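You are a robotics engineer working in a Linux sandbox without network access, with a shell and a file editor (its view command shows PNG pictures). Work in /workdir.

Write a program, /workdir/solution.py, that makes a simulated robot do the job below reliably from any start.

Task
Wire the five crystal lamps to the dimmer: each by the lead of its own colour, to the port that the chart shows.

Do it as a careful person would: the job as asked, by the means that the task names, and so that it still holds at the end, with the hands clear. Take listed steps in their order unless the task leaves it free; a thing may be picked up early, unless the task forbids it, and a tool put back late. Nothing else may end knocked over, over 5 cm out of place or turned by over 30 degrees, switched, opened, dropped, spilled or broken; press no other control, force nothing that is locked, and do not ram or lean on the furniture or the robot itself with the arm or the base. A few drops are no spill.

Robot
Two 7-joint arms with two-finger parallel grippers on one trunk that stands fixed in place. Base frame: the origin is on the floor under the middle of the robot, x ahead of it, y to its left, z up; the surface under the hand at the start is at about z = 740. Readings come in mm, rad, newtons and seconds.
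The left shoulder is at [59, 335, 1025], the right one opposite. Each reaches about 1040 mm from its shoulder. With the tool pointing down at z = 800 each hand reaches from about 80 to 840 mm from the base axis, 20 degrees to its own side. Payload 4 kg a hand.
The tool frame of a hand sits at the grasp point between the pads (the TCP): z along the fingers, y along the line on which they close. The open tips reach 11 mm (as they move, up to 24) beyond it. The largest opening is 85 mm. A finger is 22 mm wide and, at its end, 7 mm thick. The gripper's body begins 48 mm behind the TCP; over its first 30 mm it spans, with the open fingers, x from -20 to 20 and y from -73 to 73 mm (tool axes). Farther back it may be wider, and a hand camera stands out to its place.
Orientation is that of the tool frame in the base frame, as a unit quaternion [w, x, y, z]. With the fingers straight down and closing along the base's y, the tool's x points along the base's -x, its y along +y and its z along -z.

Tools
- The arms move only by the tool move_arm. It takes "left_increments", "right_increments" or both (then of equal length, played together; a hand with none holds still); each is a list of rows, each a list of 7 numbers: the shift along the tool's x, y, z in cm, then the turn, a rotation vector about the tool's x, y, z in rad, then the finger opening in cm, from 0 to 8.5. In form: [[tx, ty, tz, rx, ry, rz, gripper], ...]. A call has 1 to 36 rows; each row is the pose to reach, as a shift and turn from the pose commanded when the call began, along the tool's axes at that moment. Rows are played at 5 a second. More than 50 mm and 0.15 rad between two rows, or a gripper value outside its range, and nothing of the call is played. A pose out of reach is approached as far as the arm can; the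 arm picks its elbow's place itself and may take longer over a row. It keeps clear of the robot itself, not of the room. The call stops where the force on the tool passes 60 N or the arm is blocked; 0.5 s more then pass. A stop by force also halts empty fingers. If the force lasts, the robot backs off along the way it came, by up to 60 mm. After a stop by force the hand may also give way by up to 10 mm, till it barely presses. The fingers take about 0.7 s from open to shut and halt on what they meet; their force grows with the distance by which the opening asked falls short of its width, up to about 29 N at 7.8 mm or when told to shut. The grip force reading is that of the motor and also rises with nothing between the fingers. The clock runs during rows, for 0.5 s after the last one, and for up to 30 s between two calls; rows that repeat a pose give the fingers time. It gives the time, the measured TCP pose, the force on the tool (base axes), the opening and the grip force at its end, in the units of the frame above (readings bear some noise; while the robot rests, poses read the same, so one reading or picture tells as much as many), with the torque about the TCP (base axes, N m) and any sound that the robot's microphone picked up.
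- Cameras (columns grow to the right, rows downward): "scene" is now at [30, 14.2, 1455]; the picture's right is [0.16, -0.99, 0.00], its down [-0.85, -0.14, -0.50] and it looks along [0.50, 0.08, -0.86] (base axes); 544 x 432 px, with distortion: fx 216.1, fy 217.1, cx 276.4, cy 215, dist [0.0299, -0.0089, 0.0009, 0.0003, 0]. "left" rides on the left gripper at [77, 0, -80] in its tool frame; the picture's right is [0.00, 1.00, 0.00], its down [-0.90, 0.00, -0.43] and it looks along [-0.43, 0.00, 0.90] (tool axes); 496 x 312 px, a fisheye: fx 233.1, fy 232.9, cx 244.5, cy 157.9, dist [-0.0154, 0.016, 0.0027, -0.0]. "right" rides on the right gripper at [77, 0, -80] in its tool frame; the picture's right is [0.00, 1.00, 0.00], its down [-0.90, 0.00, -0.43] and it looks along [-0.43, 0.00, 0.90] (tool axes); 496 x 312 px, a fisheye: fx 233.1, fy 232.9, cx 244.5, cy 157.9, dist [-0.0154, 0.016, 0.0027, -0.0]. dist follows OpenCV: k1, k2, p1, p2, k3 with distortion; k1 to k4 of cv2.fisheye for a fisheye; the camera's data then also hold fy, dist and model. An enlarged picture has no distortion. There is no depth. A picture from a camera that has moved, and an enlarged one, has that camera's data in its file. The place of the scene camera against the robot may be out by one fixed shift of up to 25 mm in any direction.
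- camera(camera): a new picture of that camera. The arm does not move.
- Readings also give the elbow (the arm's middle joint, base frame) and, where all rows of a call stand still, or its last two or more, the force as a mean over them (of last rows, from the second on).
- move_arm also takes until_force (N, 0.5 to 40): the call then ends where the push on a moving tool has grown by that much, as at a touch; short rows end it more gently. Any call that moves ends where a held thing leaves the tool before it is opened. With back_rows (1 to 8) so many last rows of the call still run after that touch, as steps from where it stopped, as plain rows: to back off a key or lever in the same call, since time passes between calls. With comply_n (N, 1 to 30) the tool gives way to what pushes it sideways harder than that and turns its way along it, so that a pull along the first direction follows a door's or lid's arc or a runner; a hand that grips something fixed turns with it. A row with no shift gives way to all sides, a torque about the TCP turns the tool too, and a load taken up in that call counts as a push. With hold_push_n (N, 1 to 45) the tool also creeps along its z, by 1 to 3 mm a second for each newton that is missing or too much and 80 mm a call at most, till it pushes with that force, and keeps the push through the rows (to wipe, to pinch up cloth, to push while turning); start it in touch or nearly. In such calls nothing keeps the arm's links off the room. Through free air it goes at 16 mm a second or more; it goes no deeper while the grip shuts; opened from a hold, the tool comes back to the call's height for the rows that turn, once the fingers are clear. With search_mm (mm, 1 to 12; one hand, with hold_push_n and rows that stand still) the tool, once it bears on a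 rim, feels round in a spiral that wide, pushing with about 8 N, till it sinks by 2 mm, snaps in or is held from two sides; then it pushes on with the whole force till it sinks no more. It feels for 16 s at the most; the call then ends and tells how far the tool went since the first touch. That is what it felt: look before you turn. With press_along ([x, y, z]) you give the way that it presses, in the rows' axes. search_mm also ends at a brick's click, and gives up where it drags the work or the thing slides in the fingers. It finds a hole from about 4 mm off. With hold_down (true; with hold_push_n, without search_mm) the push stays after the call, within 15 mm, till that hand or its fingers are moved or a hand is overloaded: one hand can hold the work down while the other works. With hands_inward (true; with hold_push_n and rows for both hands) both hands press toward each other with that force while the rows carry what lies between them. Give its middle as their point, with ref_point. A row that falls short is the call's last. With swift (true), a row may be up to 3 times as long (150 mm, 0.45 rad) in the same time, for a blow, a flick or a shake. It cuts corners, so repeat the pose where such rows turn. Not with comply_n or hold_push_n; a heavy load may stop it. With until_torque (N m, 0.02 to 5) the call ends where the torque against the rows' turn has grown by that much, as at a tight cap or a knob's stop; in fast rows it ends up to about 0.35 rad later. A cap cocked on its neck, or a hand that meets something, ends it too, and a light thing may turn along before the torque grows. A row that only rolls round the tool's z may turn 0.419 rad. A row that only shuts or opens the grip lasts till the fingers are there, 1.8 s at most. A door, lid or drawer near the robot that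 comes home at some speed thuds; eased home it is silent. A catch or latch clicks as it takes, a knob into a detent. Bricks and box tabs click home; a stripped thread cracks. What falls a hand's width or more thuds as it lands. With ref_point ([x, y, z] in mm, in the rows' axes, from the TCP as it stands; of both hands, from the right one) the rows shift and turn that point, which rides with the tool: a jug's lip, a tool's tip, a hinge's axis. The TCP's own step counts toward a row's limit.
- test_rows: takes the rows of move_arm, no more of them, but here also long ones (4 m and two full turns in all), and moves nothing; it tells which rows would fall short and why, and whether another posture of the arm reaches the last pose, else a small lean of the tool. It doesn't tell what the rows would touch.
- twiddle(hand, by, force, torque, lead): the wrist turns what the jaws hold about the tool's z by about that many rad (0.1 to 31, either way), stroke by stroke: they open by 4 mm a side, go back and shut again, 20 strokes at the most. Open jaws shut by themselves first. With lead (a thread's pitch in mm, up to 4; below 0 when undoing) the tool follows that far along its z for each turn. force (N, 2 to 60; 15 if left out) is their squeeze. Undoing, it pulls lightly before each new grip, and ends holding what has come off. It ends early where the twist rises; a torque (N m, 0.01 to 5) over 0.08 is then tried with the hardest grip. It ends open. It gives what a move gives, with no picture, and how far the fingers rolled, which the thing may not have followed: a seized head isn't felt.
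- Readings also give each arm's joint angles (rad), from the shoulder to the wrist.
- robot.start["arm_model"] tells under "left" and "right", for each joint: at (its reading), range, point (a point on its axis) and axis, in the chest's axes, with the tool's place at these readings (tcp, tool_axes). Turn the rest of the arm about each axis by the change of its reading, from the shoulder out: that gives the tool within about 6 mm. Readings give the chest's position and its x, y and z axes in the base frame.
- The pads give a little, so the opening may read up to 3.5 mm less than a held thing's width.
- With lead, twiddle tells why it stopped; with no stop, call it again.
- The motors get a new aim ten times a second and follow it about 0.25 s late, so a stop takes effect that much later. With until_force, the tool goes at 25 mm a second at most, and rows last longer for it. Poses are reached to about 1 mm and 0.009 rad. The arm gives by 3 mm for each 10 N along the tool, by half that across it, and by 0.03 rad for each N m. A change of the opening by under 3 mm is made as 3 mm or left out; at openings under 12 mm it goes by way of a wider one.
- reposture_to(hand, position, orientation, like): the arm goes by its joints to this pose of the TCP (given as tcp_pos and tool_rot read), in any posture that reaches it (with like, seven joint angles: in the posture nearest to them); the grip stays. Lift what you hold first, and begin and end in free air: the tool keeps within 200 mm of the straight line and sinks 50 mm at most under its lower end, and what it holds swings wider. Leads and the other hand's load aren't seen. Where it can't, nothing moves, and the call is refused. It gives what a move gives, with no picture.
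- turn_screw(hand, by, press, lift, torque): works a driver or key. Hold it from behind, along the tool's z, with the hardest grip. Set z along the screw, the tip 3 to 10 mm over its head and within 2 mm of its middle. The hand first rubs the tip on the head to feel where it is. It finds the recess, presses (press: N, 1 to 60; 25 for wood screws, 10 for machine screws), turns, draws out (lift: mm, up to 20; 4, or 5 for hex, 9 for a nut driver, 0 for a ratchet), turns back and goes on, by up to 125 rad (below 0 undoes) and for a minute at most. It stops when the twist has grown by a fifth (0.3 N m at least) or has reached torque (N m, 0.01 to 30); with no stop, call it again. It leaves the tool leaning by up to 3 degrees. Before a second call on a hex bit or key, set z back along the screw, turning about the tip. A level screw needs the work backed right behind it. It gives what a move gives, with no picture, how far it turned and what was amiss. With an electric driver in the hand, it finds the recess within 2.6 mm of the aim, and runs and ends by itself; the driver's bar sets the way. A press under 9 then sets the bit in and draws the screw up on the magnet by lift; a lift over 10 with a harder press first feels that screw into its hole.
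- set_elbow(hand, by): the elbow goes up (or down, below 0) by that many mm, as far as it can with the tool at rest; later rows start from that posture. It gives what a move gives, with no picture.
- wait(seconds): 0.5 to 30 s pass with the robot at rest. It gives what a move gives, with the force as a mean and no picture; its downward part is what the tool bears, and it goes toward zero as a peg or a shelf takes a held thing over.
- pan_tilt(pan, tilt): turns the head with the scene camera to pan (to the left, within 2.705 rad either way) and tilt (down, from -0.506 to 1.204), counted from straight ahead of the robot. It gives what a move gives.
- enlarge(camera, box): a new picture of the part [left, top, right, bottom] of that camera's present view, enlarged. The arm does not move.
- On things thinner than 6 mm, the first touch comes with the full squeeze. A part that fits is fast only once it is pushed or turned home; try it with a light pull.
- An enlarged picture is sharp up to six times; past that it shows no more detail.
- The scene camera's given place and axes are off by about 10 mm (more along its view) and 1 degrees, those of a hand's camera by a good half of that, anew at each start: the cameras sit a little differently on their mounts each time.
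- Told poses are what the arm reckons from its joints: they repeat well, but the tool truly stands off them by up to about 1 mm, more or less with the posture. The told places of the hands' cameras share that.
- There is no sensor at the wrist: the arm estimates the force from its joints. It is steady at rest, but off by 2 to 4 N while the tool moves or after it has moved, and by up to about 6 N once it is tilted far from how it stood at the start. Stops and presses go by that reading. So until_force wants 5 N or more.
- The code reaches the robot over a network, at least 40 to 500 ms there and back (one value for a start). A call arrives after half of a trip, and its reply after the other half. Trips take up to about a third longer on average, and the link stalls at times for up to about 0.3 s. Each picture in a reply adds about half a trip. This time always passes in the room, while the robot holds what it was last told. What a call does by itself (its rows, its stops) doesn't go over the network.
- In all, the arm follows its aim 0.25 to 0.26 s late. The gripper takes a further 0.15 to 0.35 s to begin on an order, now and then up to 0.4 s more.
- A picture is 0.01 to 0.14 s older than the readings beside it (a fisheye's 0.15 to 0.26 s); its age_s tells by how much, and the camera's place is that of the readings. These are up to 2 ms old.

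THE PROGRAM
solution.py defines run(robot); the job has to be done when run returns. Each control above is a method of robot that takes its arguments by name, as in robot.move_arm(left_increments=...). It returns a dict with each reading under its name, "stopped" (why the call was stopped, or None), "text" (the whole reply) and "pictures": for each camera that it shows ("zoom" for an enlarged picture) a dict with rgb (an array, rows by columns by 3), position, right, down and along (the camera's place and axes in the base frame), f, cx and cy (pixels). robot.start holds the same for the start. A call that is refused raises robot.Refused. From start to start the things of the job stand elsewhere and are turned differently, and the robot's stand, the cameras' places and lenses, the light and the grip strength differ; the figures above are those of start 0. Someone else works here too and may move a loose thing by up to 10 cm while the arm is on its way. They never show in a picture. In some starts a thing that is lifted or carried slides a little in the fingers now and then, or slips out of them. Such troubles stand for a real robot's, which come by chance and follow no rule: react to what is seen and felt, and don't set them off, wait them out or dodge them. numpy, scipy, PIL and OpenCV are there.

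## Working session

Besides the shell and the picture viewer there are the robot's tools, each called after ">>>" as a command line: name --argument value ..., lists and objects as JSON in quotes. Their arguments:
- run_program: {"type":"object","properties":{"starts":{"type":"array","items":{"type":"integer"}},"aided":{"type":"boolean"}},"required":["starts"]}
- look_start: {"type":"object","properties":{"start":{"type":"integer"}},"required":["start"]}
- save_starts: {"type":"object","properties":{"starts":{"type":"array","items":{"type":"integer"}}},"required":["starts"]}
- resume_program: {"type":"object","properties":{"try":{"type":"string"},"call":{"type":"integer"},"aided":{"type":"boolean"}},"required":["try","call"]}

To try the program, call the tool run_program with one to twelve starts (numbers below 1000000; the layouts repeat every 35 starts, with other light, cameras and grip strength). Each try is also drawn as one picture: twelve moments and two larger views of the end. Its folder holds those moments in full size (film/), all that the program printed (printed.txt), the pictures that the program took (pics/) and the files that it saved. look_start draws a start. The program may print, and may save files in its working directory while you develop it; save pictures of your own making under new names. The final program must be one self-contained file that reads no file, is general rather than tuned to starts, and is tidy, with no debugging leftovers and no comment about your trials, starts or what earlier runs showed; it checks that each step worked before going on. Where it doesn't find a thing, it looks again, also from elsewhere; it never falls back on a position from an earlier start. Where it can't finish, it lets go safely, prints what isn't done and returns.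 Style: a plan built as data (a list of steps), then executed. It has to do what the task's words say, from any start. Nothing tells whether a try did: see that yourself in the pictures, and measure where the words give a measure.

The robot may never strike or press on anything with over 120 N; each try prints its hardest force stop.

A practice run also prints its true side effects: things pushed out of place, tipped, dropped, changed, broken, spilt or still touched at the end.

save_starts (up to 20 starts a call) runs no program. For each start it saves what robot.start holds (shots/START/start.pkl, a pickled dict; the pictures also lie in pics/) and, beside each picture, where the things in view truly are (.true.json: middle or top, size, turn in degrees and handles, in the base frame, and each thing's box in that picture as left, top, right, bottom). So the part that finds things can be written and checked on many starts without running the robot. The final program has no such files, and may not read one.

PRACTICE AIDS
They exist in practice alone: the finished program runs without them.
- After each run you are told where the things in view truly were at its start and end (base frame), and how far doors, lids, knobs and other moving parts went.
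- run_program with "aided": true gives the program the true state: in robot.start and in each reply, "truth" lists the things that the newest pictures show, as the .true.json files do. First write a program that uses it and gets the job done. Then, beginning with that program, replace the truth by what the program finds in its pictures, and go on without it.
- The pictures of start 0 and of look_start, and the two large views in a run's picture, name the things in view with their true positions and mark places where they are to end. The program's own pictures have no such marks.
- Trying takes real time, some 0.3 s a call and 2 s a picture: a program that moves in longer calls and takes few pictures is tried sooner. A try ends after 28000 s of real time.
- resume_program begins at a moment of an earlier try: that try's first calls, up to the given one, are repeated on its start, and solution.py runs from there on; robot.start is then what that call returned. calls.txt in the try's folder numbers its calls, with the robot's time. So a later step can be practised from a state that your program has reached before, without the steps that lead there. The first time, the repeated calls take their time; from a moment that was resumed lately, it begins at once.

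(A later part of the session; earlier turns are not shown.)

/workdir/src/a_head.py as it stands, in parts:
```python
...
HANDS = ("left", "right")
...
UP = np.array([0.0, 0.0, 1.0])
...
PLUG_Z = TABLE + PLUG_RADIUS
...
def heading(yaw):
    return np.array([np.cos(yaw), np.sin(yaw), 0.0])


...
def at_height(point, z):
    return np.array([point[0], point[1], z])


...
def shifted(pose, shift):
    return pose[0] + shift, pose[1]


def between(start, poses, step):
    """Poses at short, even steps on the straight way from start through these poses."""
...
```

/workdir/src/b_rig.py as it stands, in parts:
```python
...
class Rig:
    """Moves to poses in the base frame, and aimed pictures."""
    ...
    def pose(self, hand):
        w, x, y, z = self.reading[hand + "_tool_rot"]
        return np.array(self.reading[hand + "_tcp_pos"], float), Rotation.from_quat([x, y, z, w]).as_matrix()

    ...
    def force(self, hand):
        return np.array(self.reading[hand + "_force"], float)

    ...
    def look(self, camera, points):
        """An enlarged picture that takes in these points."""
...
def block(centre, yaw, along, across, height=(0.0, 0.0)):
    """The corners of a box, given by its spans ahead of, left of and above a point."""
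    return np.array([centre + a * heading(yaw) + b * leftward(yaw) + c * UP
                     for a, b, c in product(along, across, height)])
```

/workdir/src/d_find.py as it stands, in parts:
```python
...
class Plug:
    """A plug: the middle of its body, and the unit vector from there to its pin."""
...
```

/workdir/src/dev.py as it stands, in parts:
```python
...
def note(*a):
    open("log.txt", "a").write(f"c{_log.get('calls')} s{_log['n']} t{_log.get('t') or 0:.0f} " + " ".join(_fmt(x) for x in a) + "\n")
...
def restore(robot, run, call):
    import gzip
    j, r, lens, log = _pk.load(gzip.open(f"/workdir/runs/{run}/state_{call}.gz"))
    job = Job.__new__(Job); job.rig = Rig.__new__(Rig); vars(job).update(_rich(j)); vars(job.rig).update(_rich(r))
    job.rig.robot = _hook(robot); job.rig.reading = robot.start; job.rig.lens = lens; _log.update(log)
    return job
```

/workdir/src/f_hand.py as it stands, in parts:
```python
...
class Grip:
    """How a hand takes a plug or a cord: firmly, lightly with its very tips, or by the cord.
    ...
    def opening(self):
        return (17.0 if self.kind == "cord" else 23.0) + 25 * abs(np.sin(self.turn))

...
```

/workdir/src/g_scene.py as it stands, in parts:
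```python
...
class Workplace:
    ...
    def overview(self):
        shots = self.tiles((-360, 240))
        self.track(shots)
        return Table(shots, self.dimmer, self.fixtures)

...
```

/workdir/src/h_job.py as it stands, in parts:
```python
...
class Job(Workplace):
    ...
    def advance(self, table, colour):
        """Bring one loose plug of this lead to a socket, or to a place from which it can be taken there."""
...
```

View /workdir/v/a.png

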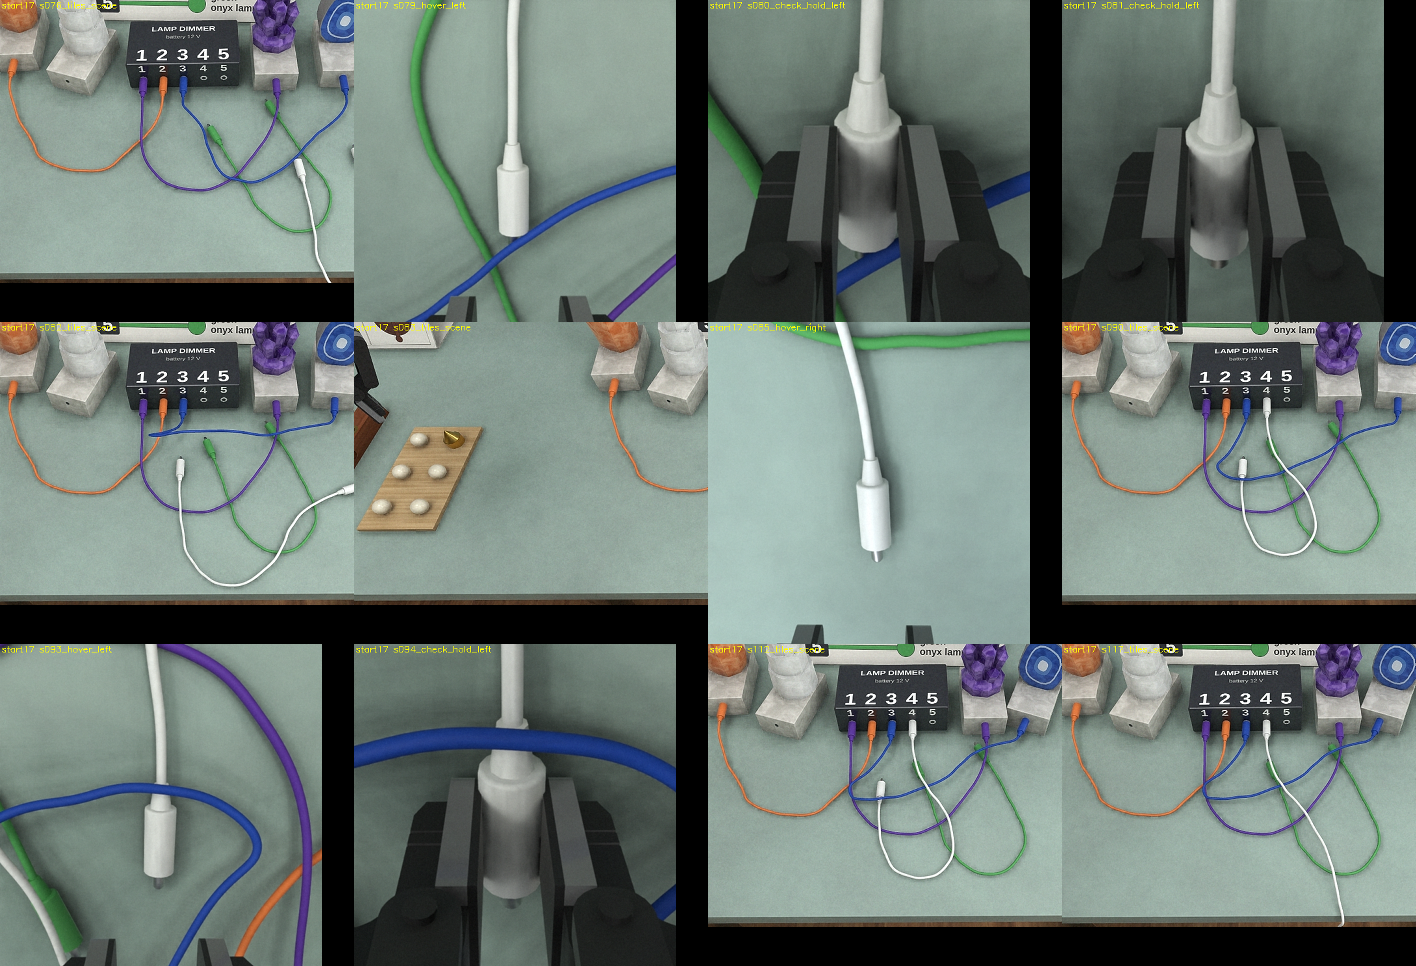

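```bash
cd /workdir; cat x.sh; cat x_head.py | head -40; cat src/e_measure.py
```

```text
#!/bin/bash
cd /workdir; cat src/[a-z]_*.py src/dev.py - > solution.py; python3 -c "import ast;ast.parse(open('solution.py').read())" && wc -l solution.py
class X:
    """moves in socket coordinates"""
    def __init__(s, job, end, grip):
        s.job, s.rig, s.h, s.end, s.grip = job, job.rig, grip.hand, end, grip
        s.p0, s.R = grip.pose(job.seat(end)); s.F = job.fixture(end).frame; s.f0 = np.zeros(3); s.snap = False
    def read(s):
        return s.F @ (s.rig.pose(s.h)[0] - s.p0), s.F @ s.rig.force(s.h) - s.f0
    def to(s, a, l=0, u=0, tag="", quiet=False, **k):
        r = s.rig.move(s.h, (s.p0 + np.array([a, l, u]) @ s.F, s.R), **k)
        e, f = s.read(); s.snap |= "snap" in r["text"]
        w = np.degrees(Rotation.from_matrix(s.R.T @ s.rig.pose(s.h)[1]).as_rotvec())
        if not quiet: note(tag, [float(a), float(l), float(u)], "at", e, "F", f, "rot", w, "SNAP" if "snap" in r["text"] else "", "S" if r["stopped"] else "")
        return e, f
    def tr(s, tag=""):
        r = s.rig.robot.enlarge(camera=s.h, box=[200, 150, 300, 260]); p = s.rig.pose(s.h)[0]
        note(tag, "T", [(t["name"], t["centre"], t["yaw"] + 90, t.get("tilt")) for t in r["truth"] if np.linalg.norm(t["centre"][:2] - p[:2]) < 110 and ("lamp" in t["name"] or "dimmer" in t["name"] or (t["name"] == s.end.colour + " plug" and t["centre"][2] > 755))])
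def fetch(job, end, grip, near=None):
    table = job.overview(); plugs = job.loose_plugs(table, end.colour, 2)
    plug = min(plugs, key=lambda p: flat_distance(p.centre, job.seat(end).centre if near is None else near))
    job.pick(end.colour, plug, grip); return plug
def held_fit(shot, colour, plug):
    like = Tones(shot.rgb, shot.scale(plug.centre)).likeness(colour) if colour != "white" else ramp(np.log(shot.rgb.mean(-1) + 10.0), np.log(70), np.log(110))
    ev = like - 0.5
    left = np.cross(UP, plug.axis)
    def placed(x): return Plug(plug.centre + x[0] * plug.axis + x[1] * left, plug.axis)
    b = minimize(lambda x: -(ev * silhouette(shot, placed(x))).sum(), np.zeros(2), method="Nelder-Mead", options={"initial_simplex": np.vstack([np.zeros(2), np.eye(2)]), "xatol": 0.03, "fatol": 5}).x
    return b
def align(x):
    rig, job, end = x.rig, x.job, x.end; fx = job.fixture(end)
    x.to(-30, 0, 30, quiet=True); x.to(-22, 0, 0, quiet=True, step=20, rest=1)
    e, _ = x.read(); seat = job.seat(end); plug = Plug(seat.centre + e @ x.F, seat.axis)
    shot = rig.look(x.h, block(plug.centre, plug.yaw, (-34, 45), (-22, 22)))
    b = held_fit(shot, end.colour, plug)
    socket = fx.socket(end.port or 3); marks = socket_marks(shot, fx)
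    holes = [x.F @ (h - socket) for h in shot.hit(marks, SOCKET_Z)]
    note("align at", e, "held", b, "holes", holes, truth(shot, end.colour, plug))
    h = min(holes, key=np.linalg.norm) if holes else np.zeros(3)
    x.p0 = x.p0 + (h[1] - b[1]) * x.F[1]
    c = np.zeros(2)
    for _ in range(4):


# ---------------------------------------------------------------------------------- measuring at close range

def socket_marks(shot, fixture):
    """Pixel centres of round marks like this fixture's sockets: pale rings on the dimmer, a dark hole on a lamp."""
    scale = shot.scale(fixture.centre)
    diameter, sign = (12.5, 1) if fixture.is_dimmer else (7.0, -1)
    grey = sign * cv2.GaussianBlur(shot.rgb.mean(-1).astype(np.float32), (0, 0), max(0.6, 0.2 * scale))
    window = np.ones((int(0.8 * diameter * scale) | 1,) * 2, np.uint8)
    high, low = cv2.dilate(grey, window), cv2.erode(grey, window)
    mask = ((2 * grey > high + low) & (high - low > 18)).astype(np.uint8)
    contours, links = cv2.findContours(mask, cv2.RETR_CCOMP, cv2.CHAIN_APPROX_NONE)
    marks = []
    for k, contour in enumerate(contours):
        child, parent = links[0, k, 2:]
        if parent >= 0 or len(contour) < 20:
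            continue
        middle, sizes, _ = cv2.fitEllipse(contour)
        area = cv2.contourArea(contour)
        hollow = child >= 0 and cv2.contourArea(contours[child]) > 0.15 * area
        size = (max(sizes) + 1) / shot.scale(shot.hit(middle, SOCKET_Z))
        if (hollow == fixture.is_dimmer and abs(area - np.pi / 4 * np.prod(sizes)) < 0.04 * area
                and min(sizes) > 0.3 * max(sizes) and 0.75 < size / diameter < 1.3):
            marks.append(middle)
    return np.array(marks).reshape(-1, 2)


def match_ports(shot, marks, dimmer, within):
    """(port, pixel) for each mark that lies near a port."""
    pairs = []
    for mark in marks:
        gaps = [flat_distance(shot.hit(mark, SOCKET_Z), dimmer.socket(port)) for port in PORTS]
        if min(gaps) < within:
            pairs.append((PORTS[int(np.argmin(gaps))], mark))
    return pairs


def dimmer_from_row(shot, marks):
    """The dimmer, if five of these marks stand in an even row."""
    points = shot.hit(marks, SOCKET_Z)
    for first, last in product(points, points):
        across = first - last
        if across[1] > 0 and abs(np.linalg.norm(across) / (4 * PORT_PITCH) - 1) < 0.15:
            if all(np.linalg.norm(points - last - across * k / 4, axis=1).min() < 4 for k in (1, 2, 3)):
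                return Fixture((first + last) / 2, float(np.arctan2(-across[0], across[1])), True)
    return None


def finger_seam(shot, pose):
    """The pixel at which the dark seam between the pale pads of a shut hand at this pose is seen."""
    tcp, tool = pose
    view = Map([shot], tcp + tool @ SEAM, tool[:, 2], tool[:, 1], (-7, 7), (-14, 14), cell=0.1)
    light = np.log(np.median(view.rgb.mean(-1), 0) + 10)
    pad = ndimage.uniform_filter1d(light, 25)
    contrast = np.minimum(np.roll(pad, 27), np.roll(pad, -27)) - ndimage.uniform_filter1d(light, 9)
    near = 40 + np.argmax(contrast[40:-40]) + np.arange(-14, 15)
    darkness = np.maximum(min(light[near[0]], light[near[-1]]) - light[near], 1e-6)
    return shot.project(view.world([np.average(near, weights=darkness), 70]))


def fit_hand_camera(sightings, dimmer, seam):
    """The camera's fix and the dimmer that agree with all (shot, port, pixel), and the misfit in mm.

    The seam, as (shot, the hand's pose, pixel), has to lie midway between the fingers.
    """
    def off_seam(fix):
        shot, (tcp, tool), pixel = seam
        shot.correct(fix)
        middle = tcp + tool @ SEAM
        return (shot.project(middle) - pixel)[:1] / shot.scale(middle)

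    def placed(x):
        return Fixture(dimmer.centre + [x[6], x[7], 0], dimmer.yaw + x[8], True)

    def errors(x):
        return np.concatenate([(shot.correct(x[:6]).project(placed(x).socket(port)) - pixel) / shot.scale(dimmer.centre)
                               for shot, port, pixel in sightings])

    def residuals(x):
        return np.concatenate([errors(x) / 0.25, off_seam(x[:6]) / 0.02, x[:3] / 7, x[3:6] / 0.012])

    x = least_squares(residuals, np.zeros(9), loss="soft_l1", f_scale=2.0,
                      x_scale=[1, 1, 1, 0.01, 0.01, 0.01, 1, 1, 0.01]).x
    return x[:6], placed(x), float(np.median(np.abs(errors(x))))


def fit_head_camera(shot, pixels, points):
    """The fix with which the head camera sees these points at these pixels."""
    def errors(fix):
        miss = shot.correct(fix).project(points) - pixels
        return np.concatenate([miss.ravel(), fix[:3] / 18, fix[3:] / 0.018])

    return least_squares(errors, np.zeros(6), loss="soft_l1", f_scale=2.0, x_scale=[1, 1, 1, 0.002, 0.002, 0.002]).x


def silhouette(shot, plug, margin=0.0):
    """How much of each pixel the plug's body and cone cover."""
    across = np.cross(UP, plug.axis)
    across /= np.linalg.norm(across)
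    rim = circle(1.0, 24) @ np.array([across, np.cross(plug.axis, across)])
    mask = np.zeros(shot.rgb.shape[:2], np.uint8)
    for ends in (((BODY / 2, 6.9), (-BODY / 2, 6.9)), ((-BODY / 2, 4.5), (-BODY / 2 - CONE, 3.0))):
        uv = shot.project(np.concatenate([plug.centre + along * plug.axis + (radius + margin) * rim
                                          for along, radius in ends]))
        cv2.fillConvexPoly(mask, cv2.convexHull(np.round(16 * uv).astype(np.int32)), 255, cv2.LINE_AA, 4)
    return mask / np.float32(255)


def fit_plug(shot, like, plug):
    """A plug that lies on the table, fitted to its outline; and the share of that outline which it fills."""
    evidence = cv2.GaussianBlur(like, (0, 0), 0.6 * shot.scale(plug.centre)) - 0.5

    def placed(x):
        return Plug(plug.centre + [x[0], x[1], 0], heading(plug.yaw + x[2] / 20))

    best = minimize(lambda x: -(evidence * silhouette(shot, placed(x))).sum(), np.zeros(3), method="Nelder-Mead",
                    options={"initial_simplex": np.vstack([np.zeros(3), 2 * np.eye(3)]), "xatol": 0.05, "fatol": 5}).x
    mask = silhouette(shot, placed(best))
    return placed(best), float((like * mask).sum() / max(mask.sum(), 1.0))


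def plug_offsets(shot, colour, plug):
    """How far ahead of this place a gripped plug rests and how far its nose points down, from its rims."""
    rims = [(BODY / 2, 6.0, 1, range(-40, 41, 10)), (-BODY / 2, 6.0, -1, (-135, -127, -120, -112, 112, 120, 127, 135)),
            (-BODY / 2, 6.0, 0, range(-45, 46, 15)), (-BODY / 2 - CONE, 3.0, 0, range(-60, 61, 20))]
    along, across, up, outward, weights = np.array([
        (place, radius * np.sin(angle), radius * np.cos(angle), outward, 1 / len(angles))
        for place, radius, outward, angles in rims for angle in np.radians(angles)]).T
    shifts, pitches = np.array(list(product(np.arange(-12, 12.1, 0.2), np.arange(-0.12, 0.3, 0.01)))).T
    cos, sin = np.cos(pitches)[:, None], np.sin(pitches)[:, None]
    local = shifts[:, None] + cos * along + sin * up, across, BODY / 2 * abs(sin) - sin * along + cos * up
    points = plug.centre + np.stack(np.broadcast_arrays(*local), -1) @ plug.frame

    def step(layers, width):
        ahead, behind = (shot.project(points + side * width * plug.axis) for side in (1, -1))
        return np.array([sample(layer, behind) - sample(layer, ahead) for layer in layers])

    log = np.log(cv2.GaussianBlur(shot.rgb.astype(np.float32), (0, 0), 1.0) + 20)
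    edges = np.minimum(np.linalg.norm(step(cv2.split(log), 0.5), axis=0), 0.6)
    outline = outward * step([Tones(shot.rgb, shot.scale(plug.centre)).likeness(colour)], 3.0)[0]
    best = np.argmax((edges + 0.4 * outline) @ weights)
    return float(shifts[best]), float(pitches[best])


def strange_share(shot, colour, plug):
    """The share of a held plug's outline in which something of another colour is seen."""
    inside = silhouette(shot, plug, -2.2) > 0.5
    return float(Tones(shot.rgb).unlike(colour)[inside].mean()) if inside.any() else 1.0


class Surroundings:
    """A close view of the table round a place on a lead: the lead's own points, and those of other leads."""

    def __init__(self, shot, colour, place, fixtures):
        self.view = view = Map.level([shot], place.centre, (-70, 60), (-60, 60), place.yaw, cell=0.5)
        tones, free = Tones(view.rgb, 2.0), view.shown & ~view.hidden_by(fixtures)
        self.like = tones.likeness(colour) * free
        others = (np.max([tones.likeness(other) for other in COLOURS if other != colour], 0) > 0.5) & free
        self.own, self.others = (morph(mask, cv2.MORPH_OPEN, 5) for mask in (self.like > 0.5, others))
        self.grey = tones.strength < 0.4

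    def coordinates(self, place):
        return np.moveaxis((self.view.points - place.centre) @ place.frame[:2].T, -1, 0)

    def cord_near(self, place):
        """The stretch of the lead's own cord that runs past this place, if there is one."""
        along, across = self.coordinates(place)
        labels, count = ndimage.label(self.own & (abs(along) < 14) & (abs(across) < 32))
        stretches = [(along[labels == k], across[labels == k]) for k in range(1, count + 1)]
        lines = [np.polyfit(a, b, 1) for a, b in stretches if np.ptp(a) > 22 and len(a) < 4 * 9 * 28]
        if not lines:
            return None
        slope, aside = min(lines, key=lambda line: abs(line[1]))
        return Plug(place.centre + aside * place.frame[1], heading(place.yaw + np.arctan(slope)))

    def obstacles(self, place):
        """What is not this plug or stretch of cord, with its coordinates."""
        along, across = self.coordinates(place)
        pin = self.grey & (abs(along - BODY / 2 - PIN / 2) < 8) & (abs(across) < 4)
        found = self.others & ~pin | self.own & (abs(across) > 11) & (along > -BODY / 2 - CONE)
        return along[found], across[found]

    def in_the_way(self, place, half_width):
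        """The area of other cords in a strip across this place, as long as the fingers are wide."""
        along, across = self.obstacles(place)
        return 0.25 * np.count_nonzero((abs(along - 2) < 17) & (abs(across) < half_width))

    def way_out(self, plug):
        """How far the plug has to be drawn back to get it from under what lies on its nose."""
        along, across = self.obstacles(plug)
        over = along[(abs(across) < 4) & (along > 0) & (along < 30)]
        return 38 - float(over.min()) if len(over) > 20 else 0.0
```

```bash
cd /workdir; cat src/c_maps.py src/d_find.py
```

```text
# ---------------------------------------------------------------------------------- maps and colours

class Map:
    """What pictures show of a plane: rows run along `first`, columns along `second`, `cell` mm apart."""

    def __init__(self, shots, centre, first, second, rows, columns, cell=1.0):
        self.shots, self.cell = shots, cell
        self.origin = centre + rows[0] * first + columns[0] * second
        self.basis = np.array([second, first])
        size = [int((span[1] - span[0]) / cell) + 1 for span in (columns, rows)]
        self.points = self.world(np.stack(np.meshgrid(np.arange(size[0]), np.arange(size[1])), -1))
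        self.rgb, self.shown = colours_at(shots, self.points)

    @classmethod
    def level(cls, shots, centre, along, across, yaw=0.0, cell=1.0):
        return cls(shots, centre, heading(yaw), leftward(yaw), along, across, cell)

    def world(self, uv):
        return self.origin + self.cell * np.asarray(uv, float) @ self.basis

    def pixel(self, points):
        """Where these points appear on the map, as seen from the camera."""
        eye, normal = self.shots[0].position, np.cross(*self.basis)
        rays, depth = np.asarray(points, float) - eye, (self.origin - eye) @ normal
        stretch = 1 / np.maximum(rays @ normal / depth, 0.05)
        return (eye + rays * stretch[..., None] - self.origin) @ self.basis.T / self.cell

    def at(self, layer, points):
        return sample(layer.astype(np.float32), self.pixel(points))

    def covered(self, corners):
        """Where a convex thing with these corners appears."""
        mask = np.zeros(self.shown.shape, np.uint8)
        cv2.fillConvexPoly(mask, cv2.convexHull(np.round(self.pixel(corners)).astype(np.int32)), 1)
        return mask > 0

    def hidden_by(self, fixtures):
        return np.any([self.covered(block(f.centre, f.yaw, *box)) for f in fixtures for box in f.boxes()], 0)


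def colours_at(shots, points):
    """Colours at a grid of points from the first picture that shows each, matched in exposure."""
    rgb, shown = shots[0].warp(points)
    rgb = rgb.astype(np.float32)
    for shot in shots[1:]:
        other, also = shot.warp(points)
        both = shown & also
        gain = np.median((rgb[both] + 1) / (other[both] + 1.0), 0) if both.sum() > 200 else 1.0
        rgb[also & ~shown] = other[also & ~shown] * gain
        shown = shown | also
    return rgb, shown


def disc(diameter):
    size = int(round(diameter)) | 1
    return cv2.getStructuringElement(cv2.MORPH_ELLIPSE, (size, size))


def morph(image, operation, diameter):
    if image.dtype == bool:
        return cv2.morphologyEx(image.astype(np.uint8), operation, disc(diameter)) > 0
    return cv2.morphologyEx(image, operation, disc(diameter))


def ramp(value, low, high):
    return np.clip((value - low) / (high - low), 0.0, 1.0).astype(np.float32)


def circle(radius, count):
    angles = np.arange(count) * 2 * np.pi / count
    return radius * np.stack([np.cos(angles), np.sin(angles)], -1)


def around(image, offsets):
    """The image's values at each of these offsets from every pixel."""
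    size = image.shape[::-1]
    return np.array([cv2.warpAffine(image, np.array([[1, 0, -du], [0, 1, -dv]], np.float32), size,
                                    borderMode=cv2.BORDER_REPLICATE) for du, dv in offsets])


class Tones:
    """Log brightness and log colour ratios of an image that has `scale` pixels for each mm."""

    def __init__(self, rgb, scale=1.0):
        log = np.log(cv2.GaussianBlur(rgb.astype(np.float32), (0, 0), 0.6) + 10)
        self.scale = scale
        self.light = log.mean(-1)
        self.chroma = np.dstack([log[..., 0] - log[..., 1], log[..., 2] - log[..., 1]])
        pale = (np.abs(self.chroma).max(-1) < 0.45) & (self.light > np.log(55))
        pale = pale if pale.sum() > 50 else np.ones_like(pale)
        greenish = pale & (self.chroma[..., 0] <= np.percentile(self.chroma[pale][:, 0], 60))
        self.table_light = float(np.median(self.light[greenish]))
        self.chroma -= np.median(self.chroma[greenish], 0)
        self.strength = np.linalg.norm(self.chroma, axis=-1)

    def likeness(self, colour):
        """From 0 to 1: how much each pixel looks like a lead of this colour on the table."""
        if colour == "white":
            size = int(20 * self.scale) | 1
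            ground = cv2.morphologyEx(np.maximum(self.light, self.table_light - 0.5), cv2.MORPH_OPEN,
                                      np.ones((size, size), np.uint8))
            raised = self.light - np.maximum(ground, self.table_light - 0.3)
            fringe = morph(self.likeness("orange") > 0.6, cv2.MORPH_DILATE, 4 + self.scale)
            return (ramp(raised + self.chroma[..., 0], 0.12, 0.30) * ramp(self.strength, 0.45, 0.30)
                    * ramp(self.chroma[..., 0], 0.02, 0.07) * ~fringe)
        along = self.chroma @ np.array(HUES[colour], np.float32)
        return ramp(along, 0.16, 0.44) * ramp(along / np.maximum(self.strength, 1e-3), 0.74, 0.86)

    def unlike(self, colour):
        """Which pixels are clearly not of this colour, however they are shaded."""
        if colour == "white":
            return self.strength > 0.45
        return (self.chroma @ np.array(HUES[colour]) < np.maximum(0.12, 0.6 * self.strength)) & (self.light > np.log(45))

# ---------------------------------------------------------------------------------- finding things

@dataclass
class Fixture:
    """A lamp or the dimmer: the middle of its sockets, and the heading in which plugs go in."""
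    centre: np.ndarray
    yaw: float
    is_dimmer: bool = False

    @property
    def frame(self):
        return np.array([heading(self.yaw), leftward(self.yaw), UP])

    def socket(self, port=3):
        return self.centre + (3 - port) * PORT_PITCH * leftward(self.yaw)

    def boxes(self):
        """Spans ahead of, left of and above its centre that enclose it."""
        if self.is_dimmer:
            return [((0, 110), (-100, 100), (-30, 38))]
        return [((0, 130), (-39, 39), (-30, 26)), ((40, 130), (-45, 45), (26, 172))]

    def shows_hole(self, shots):
        """Whether the head camera's pictures show a lamp's dark hole about where it should be."""
        light = Tones(Map.level(shots, self.centre, (-22, 22), (-22, 22)).rgb).light
        return hole_depth(light)[10:-10, 10:-10].max() > 0.18

    def distance(self, points):
        local = (points - self.centre) @ self.frame.T
        return np.min([np.linalg.norm(local - np.clip(local, *np.array(box).T), axis=-1)
                       for box in self.boxes()], 0)


@dataclass
class Plug:
    """A plug: the middle of its body, and the unit vector from there to its pin."""
    centre: np.ndarray
    axis: np.ndarray

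    @property
    def yaw(self):
        return float(np.arctan2(self.axis[1], self.axis[0]))

    @property
    def frame(self):
        return np.array([self.axis, leftward(self.yaw), UP])

    def advanced(self, distance):
        return Plug(self.centre + distance * self.axis, self.axis)


def find_dimmer(shots):
    """The dimmer in the head camera's pictures: a dark box, placed by its front foot."""
    view = Map.level(shots, np.array([0.0, 0.0, TABLE]), (300, 1100), (-600, 600), cell=2.0)
    tones = Tones(view.rgb)
    dark = (tones.light < tones.table_light - 0.55) & (tones.strength < 0.4) & view.shown
    dark = morph(morph(dark, cv2.MORPH_CLOSE, 6), cv2.MORPH_OPEN, 22)
    best = None
    for contour in cv2.findContours(dark.astype(np.uint8), cv2.RETR_EXTERNAL, cv2.CHAIN_APPROX_NONE)[0]:
        corners = view.world(cv2.boxPoints(cv2.minAreaRect(contour)))
        a, b = min(zip(corners, np.roll(corners, 1, 0)), key=lambda edge: edge[0][0] + edge[1][0])
        area = cv2.contourArea(contour) * view.cell ** 2
        misfit = abs(np.linalg.norm(a - b) / 215 - 1) + abs(area / 37000 - 1)
        if misfit < 0.7 and (best is None or misfit < best[0]):
            left = (a - b) * np.sign(a[1] - b[1])
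            best = misfit, Fixture(at_height((a + b) / 2, SOCKET_Z), float(np.arctan2(-left[0], left[1])), True)


def refine_dimmer(shots, dimmer):
    """The dimmer placed by its row of rings and the ends of its foot, near a rough estimate."""
    view = Map.level(shots, dimmer.centre, (-70, 60), (-170, 170), dimmer.yaw, cell=0.5)
    tones = Tones(view.rgb)
    ring = np.sort(around(tones.light, circle(9.0, 8)), 0)[:5].mean(0)
    ringness = np.maximum(ring - np.maximum(tones.light, around(tones.light, circle(19.0, 12)).max(0)), -0.1)
    dark = ramp(tones.table_light - tones.light, 0.4, 0.8)
    ahead, left, turn = np.array(list(product(range(-18, 19), range(-40, 41), np.arange(-0.16, 0.17, 0.016)))).T
    centres = dimmer.centre + np.outer(ahead, heading(dimmer.yaw)) + np.outer(left, leftward(dimmer.yaw))
    lefts = np.stack([-np.sin(dimmer.yaw + turn), np.cos(dimmer.yaw + turn), 0 * turn], -1)
    scores = sum(view.at(ringness, centres + k * PORT_PITCH * lefts) for k in range(-2, 3))
    for offset, weight in ((-112, -0.3), (-92, 0.3), (92, 0.3), (112, -0.3)):
        scores += weight * view.at(dark, centres + offset * lefts - 25 * UP)
    best = int(np.argmax(scores))
    return Fixture(centres[best], dimmer.yaw + turn[best], True)


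def top_print(shots, dimmer, spare=0):
    """A grey map of the print on the dimmer's top, and of so much more all round it."""
    spans = (4 - spare, 104 + spare), (-94 - spare, 94 + spare)
    view = Map.level(shots, at_height(dimmer.centre, DIMMER_TOP), *spans, dimmer.yaw, cell=2.0)
    return cv2.GaussianBlur(view.rgb.mean(-1), (0, 0), 1.0)


def follow_dimmer(shots, dimmer, pattern):
    """The dimmer, found by this pattern of its top near where it stood; None if it is not seen."""
    best, spare = (0.6, None), 140
    for turn in sorted(np.arange(-16, 17) * 0.05, key=abs):
        turned = replace(dimmer, yaw=dimmer.yaw + turn)
        match = cv2.matchTemplate(top_print(shots, turned, spare), pattern, cv2.TM_CCOEFF_NORMED)
        _, score, _, (column, row) = cv2.minMaxLoc(match)
        if score > best[0]:
            best = score, replace(turned, centre=dimmer.centre + [2 * row - spare, 2 * column - spare, 0] @ turned.frame)
        if score > 0.92:
            break
    return best[1]


def shows_plug(shots, seat, colour):
    """Whether the head camera's pictures show a plug of this colour at this seat."""
    tones = Tones(Map.level(shots, seat.centre + 4 * UP, (-90, 10), (-40, 40), seat.yaw).rgb)
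    like = tones.likeness(colour) if colour in HUES else (tones.light > tones.table_light - 0.4) * (tones.strength < 0.45)
    return cv2.blur(like.astype(np.float32), (7, 13))[88:93, 32:49].max() > 0.6


def hole_depth(light):
    """How much darker each point of a map is than the even ground all round it."""
    stone = around(light, circle(8.0, 12))
    return stone.min(0) - cv2.GaussianBlur(light, (0, 0), 1.0) - 0.5 * stone.std(0)


def find_lamps(shots, dimmer, colours=COLOURS):
    """Lamps by colour in the head camera's pictures: a dark hole in grey stone, under a crystal."""
    view = Map.level(shots, dimmer.centre, (-190, 190), (-680, 680))
    tones = Tones(view.rgb)
    depth, stone = hole_depth(tones.light), around(tones.light, circle(8.0, 12))
    plain = cv2.blur(tones.strength, (21, 21)) < 0.33
    depth[~(plain & morph(view.shown, cv2.MORPH_ERODE, 20)) | (stone.min(0) < tones.table_light - 0.6)] = 0
    depth[dimmer.distance(view.points) < 12] = 0
    peaks = np.argwhere((depth > 0.22) & (depth == morph(depth, cv2.MORPH_DILATE, 41)))
    if len(peaks) < len(colours):
        return {}
    lamps = [Fixture(hole, face_heading(shots, hole, np.arange(-0.8, 0.8, 0.02))) for hole in view.world(peaks[:, ::-1])]
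    crystal = np.array([[[72.0, y, z] for y in range(-36, 37, 2)] for z in range(44, 90, 2)])
    table = Tones(view.rgb[view.shown][None, ::7])
    scores = np.zeros((len(colours), len(lamps)))
    for k, lamp in enumerate(lamps):
        rgb, shown = colours_at(shots, lamp.centre + crystal @ lamp.frame)
        log = np.log(rgb + 10)
        chroma = np.dstack([log[..., 0] - log[..., 1], log[..., 2] - log[..., 1]])
        strength = np.linalg.norm(chroma, axis=-1)
        for i, colour in enumerate(colours):
            if colour == "white":
                like = (strength < 0.3) & (log.mean(-1) > table.table_light - 0.1)
                share = 0.5 * (like & shown).mean() - (strength > 0.4).mean()
            else:
                share = ((chroma @ HUES[colour] > np.maximum(0.35, 0.8 * strength)) & shown).mean()
            scores[i, k] = min(share, 0.4) + 0.5 * depth[tuple(peaks[k])] if share > 0.1 else -1.0
    return {colours[i]: lamps[k] for i, k in zip(*linear_sum_assignment(-scores)) if scores[i, k] > 0}


def face_heading(shots, hole, yaws, across=(-31, 31), top=24):
    """Of these headings, the one at which the foot and top edges of the face round a hole run level."""
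    heights = np.concatenate([np.arange(-36, -23, 0.5), np.arange(top - 8, top + 9, 0.5)])
    scores = []
    for yaw in yaws:
        face = hole + heights[:, None, None] * UP + np.linspace(*across, 63)[:, None] * leftward(yaw)
        above, below = (np.log(colours_at(shots, face + rise * UP)[0] + 10) for rise in (0.8, -0.8))
        step = np.sort(above - below, 1)[:, 14:-14].mean(1)
        contrast = np.linalg.norm(step, axis=-1) + 2 * step.std(-1)
        scores.append(contrast[heights < 0].max() + contrast[heights > 0].max())
    return float(yaws[np.argmax(ndimage.gaussian_filter1d(scores, 0.025 / (yaws[1] - yaws[0])))])


def read_chart(shot):
    """The port of each colour: the chart has one bar for each, with port 1 at the top."""
    tones = Tones(shot.rgb)
    unit = shot.f / 950
    bars = {}
    for colour in HUES:
        mask = tones.likeness(colour) > 0.5
        thin = (mask & ~morph(morph(mask, cv2.MORPH_OPEN, 17 * unit), cv2.MORPH_DILATE, 5)).astype(np.uint8)
        long = cv2.morphologyEx(thin, cv2.MORPH_OPEN, np.ones((max(2, int(3 * unit)), int(24 * unit)), np.uint8))
        count, _, stats, centres = cv2.connectedComponentsWithStats(long)
        bars[colour] = [(centres[k], stats[k]) for k in range(1, count) if stats[k, 2] > 45 * unit]
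    for choice in product(*bars.values()):
        middles = np.array([centre for centre, _ in choice])
        gaps = np.diff(np.sort(middles[:, 1]))
        steps = np.round(gaps / max(np.median(gaps), 1.0) - 0.1).clip(1)
        pitch = gaps.sum() / steps.sum()
        if (np.ptp(middles[:, 0]) > 50 * unit or steps.sum() > 4 or not 25 * unit < pitch < 70 * unit
                or np.abs(gaps / steps / pitch - 1).max() > 0.25):
            continue
        order = np.argsort(middles[:, 1])
        ports = 1 + np.concatenate([[0], np.cumsum(steps)])
        if steps.sum() == 3:
            # The white bar is the first or the last: a dark number plate above tells which.
            top, stats = choice[order[0]]
            plate = np.array([stats[0] - 0.5 * pitch, top[1] - 1.05 * pitch]) + circle(0.3 * pitch, 16)
            ports += np.median(sample(tones.light, plate)) < tones.table_light - 0.5
        chart = {list(HUES)[k]: int(port) for k, port in zip(order, ports)}
        chart["white"] = 15 - sum(chart.values())
        return chart
    return None


def spot_plugs(view, like):
    """Plugs on a level map with this likeness to their colour: (score, Plug), the clearest first."""
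    cell = view.cell
    thick = cv2.blur(like, (int(9 / cell),) * 2) > 0.62
    slim = cv2.blur(like, (int(45 / cell),) * 2) < 0.5
    stride = int(round(1.5 / cell))
    seeds = stride * np.argwhere((morph(thick, cv2.MORPH_DILATE, 9 / cell) & slim)[::stride, ::stride])[:, ::-1]
    if not len(seeds):
        return []
    parts = [(1.0, like, product(range(-13, 14, 3), (-4.5, 0, 4.5))),
             (-1.0, like, product(range(-12, 13, 6), (-12, 12))),
             (-0.5, like, product((19, 22, 26), (-4, 4))),
             (-0.3, like, product((-21, -26), (-7, 7))),
             (-0.3, morph(like, cv2.MORPH_DILATE, 7 / cell), product((29, 33, 37), (0,))),
             (0.5, morph(like, cv2.MORPH_DILATE, 3 / cell), product((-19, -23, -27, -31, -35), (0,)))]
    parts = [(weight, layer, np.array(list(points), float)) for weight, layer, points in parts]
    yaws = np.arange(48) * np.pi / 24
    scores = np.zeros((len(yaws), len(seeds)))
    for k, yaw in enumerate(yaws):
        turn = np.array([heading(yaw), leftward(yaw)]) @ view.basis.T / cell
        for weight, layer, points in parts:
            scores[k] += weight * sample(layer, seeds[:, None] + points @ turn).mean(1)
    found = []
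    while scores.max() > 0.8:
        k, i = np.unravel_index(np.argmax(scores), scores.shape)
        found.append((float(scores[k, i]), Plug(view.world(seeds[i]), heading(yaws[k]))))
        along = np.abs((view.world(seeds) - found[-1][1].centre) @ np.array([heading(yaws[k]), leftward(yaws[k])]).T)
        scores[:, (along[:, 0] < 30) & (along[:, 1] < 11)] = 0
    return found



class Table:
    """The table as the head camera sees it: where its top is, and where each colour lies."""

    def __init__(self, shots, dimmer, fixtures):
        self.view = view = Map.level(shots, at_height(dimmer.centre, PLUG_Z), (-380, 130), (-620, 620))
        tones = Tones(view.rgb)
        self.hidden = view.hidden_by(fixtures)
        free = view.shown & ~self.hidden
        bare = free & (tones.strength < 0.13) & (np.abs(tones.light - tones.table_light) < 0.5)
        bare = largest_part(morph(morph(bare, cv2.MORPH_OPEN, 5), cv2.MORPH_CLOSE, 15))
        self.top = morph(morph(bare, cv2.MORPH_CLOSE, 45), cv2.MORPH_OPEN, 45)
        wood = morph(morph(tones.chroma @ HUES["orange"] > 0.16, cv2.MORPH_OPEN, 33), cv2.MORPH_CLOSE, 71)
        free &= view.covered(view.points[::4, ::4][self.top[::4, ::4]]) & ~morph(wood, cv2.MORPH_DILATE, 15)
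        fronts = np.any([view.covered(block(f.centre, f.yaw, (0, 20), *f.boxes()[0][1:])) for f in fixtures], 0)
        self.like, self.mask = {}, {}
        for colour in COLOURS:
            like = tones.likeness(colour) * (free | fronts & (colour in HUES))
            self.mask[colour] = without_specks(morph(like > 0.35, cv2.MORPH_OPEN, 3), 25)
            if colour in HUES and self.mask[colour].any():
                like *= ramp(tones.strength / np.percentile(tones.strength[self.mask[colour]], 85), 0.35, 0.65)
            self.like[colour] = like

    def others(self, colour):
        return np.any([mask for other, mask in self.mask.items() if other != colour], 0)

    def room(self, taken):
        """For each point of the map, how far it is from what is taken and from the table's edges."""
        return cv2.distanceTransform((self.top & np.logical_not(taken)).astype(np.uint8), cv2.DIST_L2, 3)

    def trail(self, colour, start):
        """Points along a lead, from near this start to its farthest visible part, through under other leads."""
        own, others = self.mask[colour], self.others(colour)
        bridges = morph(others | self.hidden, cv2.MORPH_DILATE, 7) & (self.distance(own) < 28)
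        cells = 2 * np.argwhere((morph(own, cv2.MORPH_DILATE, 7) | bridges)[::2, ::2])
        points, seen = self.view.world(cells[:, ::-1]), own[tuple(cells.T)]
        gaps = np.where(seen, np.linalg.norm(points - at_height(start, PLUG_Z), axis=1), np.inf)
        if not seen.any() or gaps.min() > 30:
            return np.zeros((0, 3))
        cost = np.where(seen, 1 + 1 / (0.3 + self.distance(~own)[tuple(cells.T)]), np.where(others[tuple(cells.T)], 3, 5))
        a, b = cKDTree(cells).query_pairs(4.6, output_type="ndarray").T
        weights = np.linalg.norm(cells[a] - cells[b], axis=1) * (cost[a] + cost[b])
        graph = sparse.coo_matrix((weights, (a, b)), shape=(len(cells),) * 2)
        far, before = dijkstra(graph, directed=False, indices=np.argmin(gaps), return_predecessors=True)
        way = [np.argmax(np.where(seen & np.isfinite(far), far, -1))]
        while before[way[-1]] >= 0:
            way.append(before[way[-1]])
        way = ndimage.gaussian_filter1d(points[way[::-1]], 1.0, axis=0, mode="nearest")
        run = np.r_[0, np.cumsum(np.linalg.norm(np.diff(way, axis=0), axis=1))]
        return np.stack([np.interp(np.arange(run[-1]), run, way[:, k]) for k in range(3)], -1)

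    @staticmethod
    def distance(mask):
        return cv2.distanceTransform((~mask).astype(np.uint8), cv2.DIST_L2, 3)

    def pieces(self, colour):
        """The trails, a point for each mm, of the visible pieces of this lead."""
        rest, found = self.mask[colour].copy(), []
        while rest.sum() > 150 and len(found) < 3:
            largest = largest_part(rest)
            way = self.trail(colour, self.view.world(np.argwhere(largest)[0, ::-1]))
            way = self.trail(colour, way[-1]) if len(way) else way
            rest &= ~largest
            if len(way) > 70 and not any(flat_distance(way[0], end) < 10 for other in found for end in other[[0, -1]]):
                found.append(way)
                line = np.zeros(rest.shape, np.uint8)
                cv2.polylines(line, [np.round(self.view.pixel(way)).astype(np.int32)], False, 1, 25)
                rest &= line == 0
        return found

    def plugs(self, colour, seats, doubt=lambda plug: 0.0):
        """The loose plugs of a lead that has these plugs home: by their shape, or as the free ends of its cord."""
        spotted = spot_plugs(self.view, self.like[colour])
        found = [(score, plug) for score, plug in spotted if score > 1.0 and len(self.trail(colour, plug.centre)) > 60]
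        inland = self.room(False)
        for way in [piece[::order] for piece in self.pieces(colour) for order in (1, -1)]:
            guess = Plug(way[15], (way[6] - way[36]) / np.linalg.norm(way[6] - way[36]))
            fitting = [(score, plug) for score, plug in spotted
                       if flat_distance(plug.centre, guess.centre) < 16 and plug.axis @ guess.axis > 0.7]
            score, plug = fitting[0] if fitting else (0.8, guess)
            beyond = way[0] + np.array([14 * heading(guess.yaw + turn) for turn in np.arange(-1.2, 1.3, 0.2)])
            score += 0.2 - 0.5 * self.view.at(self.mask[colour], beyond).max()
            found.append((score + min(0.0, self.view.at(inland, way[:1])[0] / 30 - 0.5), plug))
        homes = [self.view.world(self.view.pixel(seat.centre)) for seat in seats]
        plugs = []
        for _, plug in sorted(found, key=lambda option: doubt(option[1]) - option[0]):
            if (all(flat_distance(plug.centre, other.centre) > 12 for other in plugs)
                    and all(flat_distance(plug.centre + ahead * plug.axis, home) > 21 for home in homes for ahead in (0, 25))):
                plugs.append(plug)
        return plugs[:2 - len(seats)]

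    def crossings(self, colour):
        """For each colour, how many mm of this lead it covers."""
        ways = np.concatenate(self.pieces(colour) + [np.zeros((0, 3))])
        return {other: int((self.view.at(self.mask[other], ways) > 0.5).sum()) for other in COLOURS}


def without_specks(mask, area):
    labels, _ = ndimage.label(mask, np.ones((3, 3)))
    return mask & (np.bincount(labels.ravel())[labels] >= area)


def largest_part(mask):
    labels, _ = ndimage.label(mask)
    return labels == 1 + np.argmax(np.bincount(labels[mask] - 1, minlength=1))
```

```bash
cd /workdir; cat > /tmp/exp1.py <<'E'
def run(robot):
    job = restore(robot, "036_start17", 266)
    rig = job.rig; mv = Rig.move
    def move(self, hand, *poses, **k):
        path = between(self.aim[hand], poses or [self.aim[hand]], 35) if poses and self.aim[hand][0][2] < 900 and self.opening[hand] == 0 else None
        if not path: return mv(self, hand, *poses, **k)
        for p in path:
            r = mv(self, hand, p, **k)
            c = self.pose(hand)[0]
            s = self.look(hand, block(at_height(c, c[2] - 18), 0, (-90, 90), (-90, 90)))
            note("step", c, self.force(hand))
            if r["stopped"]: break
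        return r
    Rig.move = move
    try:
        job.advance(job.overview(), "white")
    except Trouble as t: note("TROUBLE", t)
E
./x.sh < /tmp/exp1.py
```

```text
1932 solution.py
```

>>> resume_program --try "036_start17" --call 266 --aided true

```text
start 17: the program ran to its end; ended at 580 s after 134 calls; force stops 0; side effects: none; picture: runs/037_start17/film.png
truly, at the start (base frame, mm): orange lead middle [399.0, 181.0, 743.0]; orange plug middle [542.0, 156.0, 747.0], turned -124.0 degrees; orange plug middle [478.0, 58.0, 747.0], turned -120.0 degrees; white lead middle [332.0, -232.0, 743.0]; white plug middle [458.0, -157.0, 747.0], turned -74.0 degrees; white plug middle [469.0, -263.0, 747.0], turned -83.0 degrees; purple lead middle [439.0, 23.0, 744.0]; purple plug middle [578.0, 34.0, 747.0], turned -105.0 degrees; purple plug middle [548.0, -79.0, 747.0], turned -105.0 degrees; blue lead middle [327.0, 195.0, 743.0]; blue plug middle [439.0, 288.0, 747.0], turned -74.0 degrees; blue plug middle [471.0, 179.0, 747.0], turned -76.0 degrees; green lead middle [424.0, -140.0, 743.0]; green plug middle [515.0, -26.0, 747.0], turned -62.0 degrees; green plug middle [569.0, -129.0, 747.0], turned -63.0 degrees; selenite lamp middle [679.0, 216.0, 840.0], turned -108.0 degrees
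truly, at the end (base frame, mm): orange lead middle [512.0, 208.0, 751.0]; orange plug middle [651.0, 343.0, 770.0], turned -87.0 degrees; orange plug middle [606.0, 64.0, 770.0], turned -90.0 degrees; white lead middle [464.0, 79.0, 751.0]; white plug middle [603.0, 242.0, 770.0], turned -108.0 degrees; white plug middle [424.0, -163.0, 748.0], turned -178.0 degrees; purple lead middle [480.0, -7.0, 753.0]; purple plug middle [605.0, 100.0, 769.0], turned -89.0 degrees; purple plug middle [600.0, -137.0, 770.0], turned -90.0 degrees; blue lead middle [491.0, -118.0, 756.0]; blue plug middle [606.0, 28.0, 770.0], turned -90.0 degrees; blue plug middle [607.0, -257.0, 770.0], turned -90.0 degrees; green lead middle [425.0, -98.0, 743.0]; green plug middle [542.0, -23.0, 747.0], turned -75.0 degrees; green plug middle [572.0, -127.0, 747.0], turned -86.0 degrees; selenite lamp middle [679.0, 216.0, 840.0], turned -109.0 degrees
```

```bash
cd /workdir; cat runs/037_start17/log.txt | grep -v "   to " | cut -c1-170 | head -60
```

```text
c271 s78 t473 loose white [(469.6,-264.4,746.8|7.5) (447.6,-166.4,746.8|7.5)]
c273 s79 t478 examine white <l0.1,firm,y0.0> head (447.6,-166.4,746.8|7.5) fine (446.7,-166.9,746.8|8.9) 0.94 [T [0.47 0.85 0.20] 0.08 90]
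c273 s79 t478   options [97.2 20.8 70]
c276 s79 t485   shut <l0.1,light,y0.0> 13.7 [1.2 -0.90 4.8] [-0.68 1.3 1.1]
c277 s80 t485   hold 13.7 0.000 -0.000 -1.1 [T [-0.36 0.70 0.20] 1.1 90]
c279 s81 t486 step [441.5 -167.0 777.0] [1.4 0.40 0.70]
c281 s82 t488 step [422.8 -169.4 776.6] [1.5 1.8 1.8]
c283 s83 t490 step [422.7 -169.5 793.6] [-1.0 2.0 2.3]
c283 s83 t490   retake (463.6,-236.4,746.8|11.5)
c285 s84 t492 step [435.1 -191.9 794.1] [-0.50 3.6 2.0]
c287 s85 t494 step [446.4 -214.2 794.2] [-0.30 3.1 2.3]
c289 s86 t496 step [458.2 -236.2 794.6] [1.7 2.3 1.3]
c291 s87 t497 step [458.3 -236.2 794.9] [1.8 2.3 1.2]
c293 s88 t498 step [458.3 -236.4 772.6] [0.80 2.4 3.2]
c296 s88 t503   shut <l0.1,firm,y0.0> 13.3 [0.40 2.3 4.6] [-0.63 0.73 1.5]
c297 s89 t503   hold 13.3 0.000 6.2 -1.7 [T [6.9 0.40 0.20] 0.74 90]
c300 s89 t507   shut <l0.1,firm,y0.0> 13.3 [-1.5 0.10 3.2] [-0.91 0.55 1.7]
c301 s90 t507   hold 13.3 0.000 5.4 -0.000 [T [6.0 0.83 0.20] 0.74 90]
c303 s91 t508 step [466.5 -232.4 770.4] [0.80 0.60 -0.70]
c305 s92 t509 step [466.6 -232.6 770.5] [0.70 0.60 -0.70]
c307 s93 t511 step [466.5 -233.1 797.9] [-0.80 3.5 -0.60]
c309 s94 t512 step [467.0 -233.0 825.7] [-0.30 0.90 -0.50]
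c311 s95 t515 step [473.6 -199.8 828.7] [0.70 -0.60 0.80]
c313 s96 t517 step [480.0 -167.7 832.9] [0.000 -0.40 1.4]
c315 s97 t519 step [486.5 -133.9 836.3] [-0.10 -0.10 2.6]
c317 s98 t522 step [492.9 -101.7 840.7] [0.60 0.20 0.30]
c319 s99 t524 step [499.2 -68.6 844.2] [0.40 -0.80 0.30]
c321 s100 t526 step [506.0 -36.0 848.0] [0.000 0.000 0.70]
c323 s101 t529 step [512.9 -3.1 852.3] [1.3 0.10 -0.10]
c325 s102 t531 step [519.2 29.5 855.6] [0.90 -1.4 0.50]
c327 s103 t533 step [525.9 62.8 859.6] [-0.20 -1.3 1.8]
c329 s104 t536 step [532.8 95.5 863.7] [0.30 0.30 0.10]
c331 s105 t538 step [539.1 128.2 867.6] [1.4 -1.2 3.1]
c333 s106 t540 step [545.3 160.5 871.6] [1.3 -0.80 0.50]
c335 s107 t543 step [551.8 193.4 874.6] [0.90 0.80 0.80]
c337 s108 t545 step [558.5 226.7 878.5] [1.6 1.2 1.0]
c337 s108 t545   sight the white lead in its lamp 90 -28.0 18.5 47.6
c338 s109 t545   hole 3 [-0.35 -0.33 0.000] [-18.3 -17.6] [T [[selenite lamp [679.0 216.0 840.0] -18.0]]]
c340 s110 t547 step [563.9 239.2 850.4] [1.0 -0.30 2.4]
c342 s111 t549 step [570.8 250.8 822.8] [0.60 0.60 3.0]
c344 s112 t552 step [576.9 249.4 788.6] [-0.20 0.40 3.6]
c345 s113 t552   hold 13.3 0.000 7.0 1.7 [T [5.3 0.53 0.30] -0.25 90]
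c345 s113 t552   lined [[0.79 0.06 0.000]] [-0.20 0.40 3.6]
c347 s114 t553 step [582.7 246.5 788.7] [-0.30 0.40 1.8]
c349 s115 t554 step [586.7 246.0 789.4] [0.000 0.40 1.2]
c351 s116 t555 step [589.1 245.9 789.1] [-5.5 2.7 2.5]
c353 s117 t556 step [589.2 246.0 788.9] [-5.2 -1.8 0.70]
c355 s118 t557 step [589.4 246.6 789.7] [-3.2 -1.0 -3.1]
c357 s119 t558 step [588.7 246.2 790.4] [-1.9 2.3 -4.0]
c359 s120 t559 step [588.4 244.9 790.4] [-3.6 5.2 -0.80]
c361 s121 t560 step [588.8 244.3 789.4] [-5.0 5.6 2.4]
c363 s122 t561 step [588.9 244.3 788.3] [-6.5 4.9 6.4]
c365 s123 t562 step [589.5 244.7 788.0] [-7.7 2.3 8.2]
c367 s124 t563 step [589.6 245.0 788.0] [-9.0 0.20 8.0]
c369 s125 t564 step [590.0 245.7 788.4] [-6.4 -2.4 1.4]
c371 s126 t565 step [590.3 246.7 789.2] [-4.6 -1.2 -2.3]
c373 s127 t566 step [590.1 246.3 789.5] [-4.0 1.9 -4.8]
c375 s128 t567 step [589.9 245.4 789.4] [-3.1 5.8 -2.4]
c377 s129 t568 step [589.8 245.0 789.2] [-4.9 7.6 1.0]
c379 s130 t569 step [590.6 244.7 788.6] [-7.3 6.4 6.7]
```

```bash
cd /workdir; ls runs/036_start17/pics | head -12; ls runs/036_start17/pics | wc -l; cat > /tmp/exp1.py <<'E'
def run(robot):
    job = restore(robot, "036_start17", 266)
    rig = job.rig; rig.aim = {h: rig.pose(h) for h in HANDS}; rig.opening["left"] = 0.0
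    def pic():
        c = rig.pose("left")[0]; note("at", c, rig.force("left"))
        rig.look("left", block(at_height(c, c[2] - 18), 0, (-120, 150), (-150, 150)))
        rig.look("scene", block(at_height(c, 760), 0, (-120, 150), (-180, 180)))
    pic()
    grip = Grip("left", 0.1, "light", 0.0, 6.3)
    goal = shifted(grip.pose(Plug(np.array([559.6, -80.4, PLUG_Z]), heading(0))), 60 * UP)
    for p in between(rig.aim["left"], [goal], 40):
        rig.move("left", p, until_force=9); pic()
E
./x.sh < /tmp/exp1.py
```

```text
000_left.json
000_left.png
000_right.json
000_right.png
000_scene.json
000_scene.png
005_scene.json
005_scene.png
006_zoom.json
006_zoom.png
007_zoom.json
007_zoom.png
570
1927 solution.py
```

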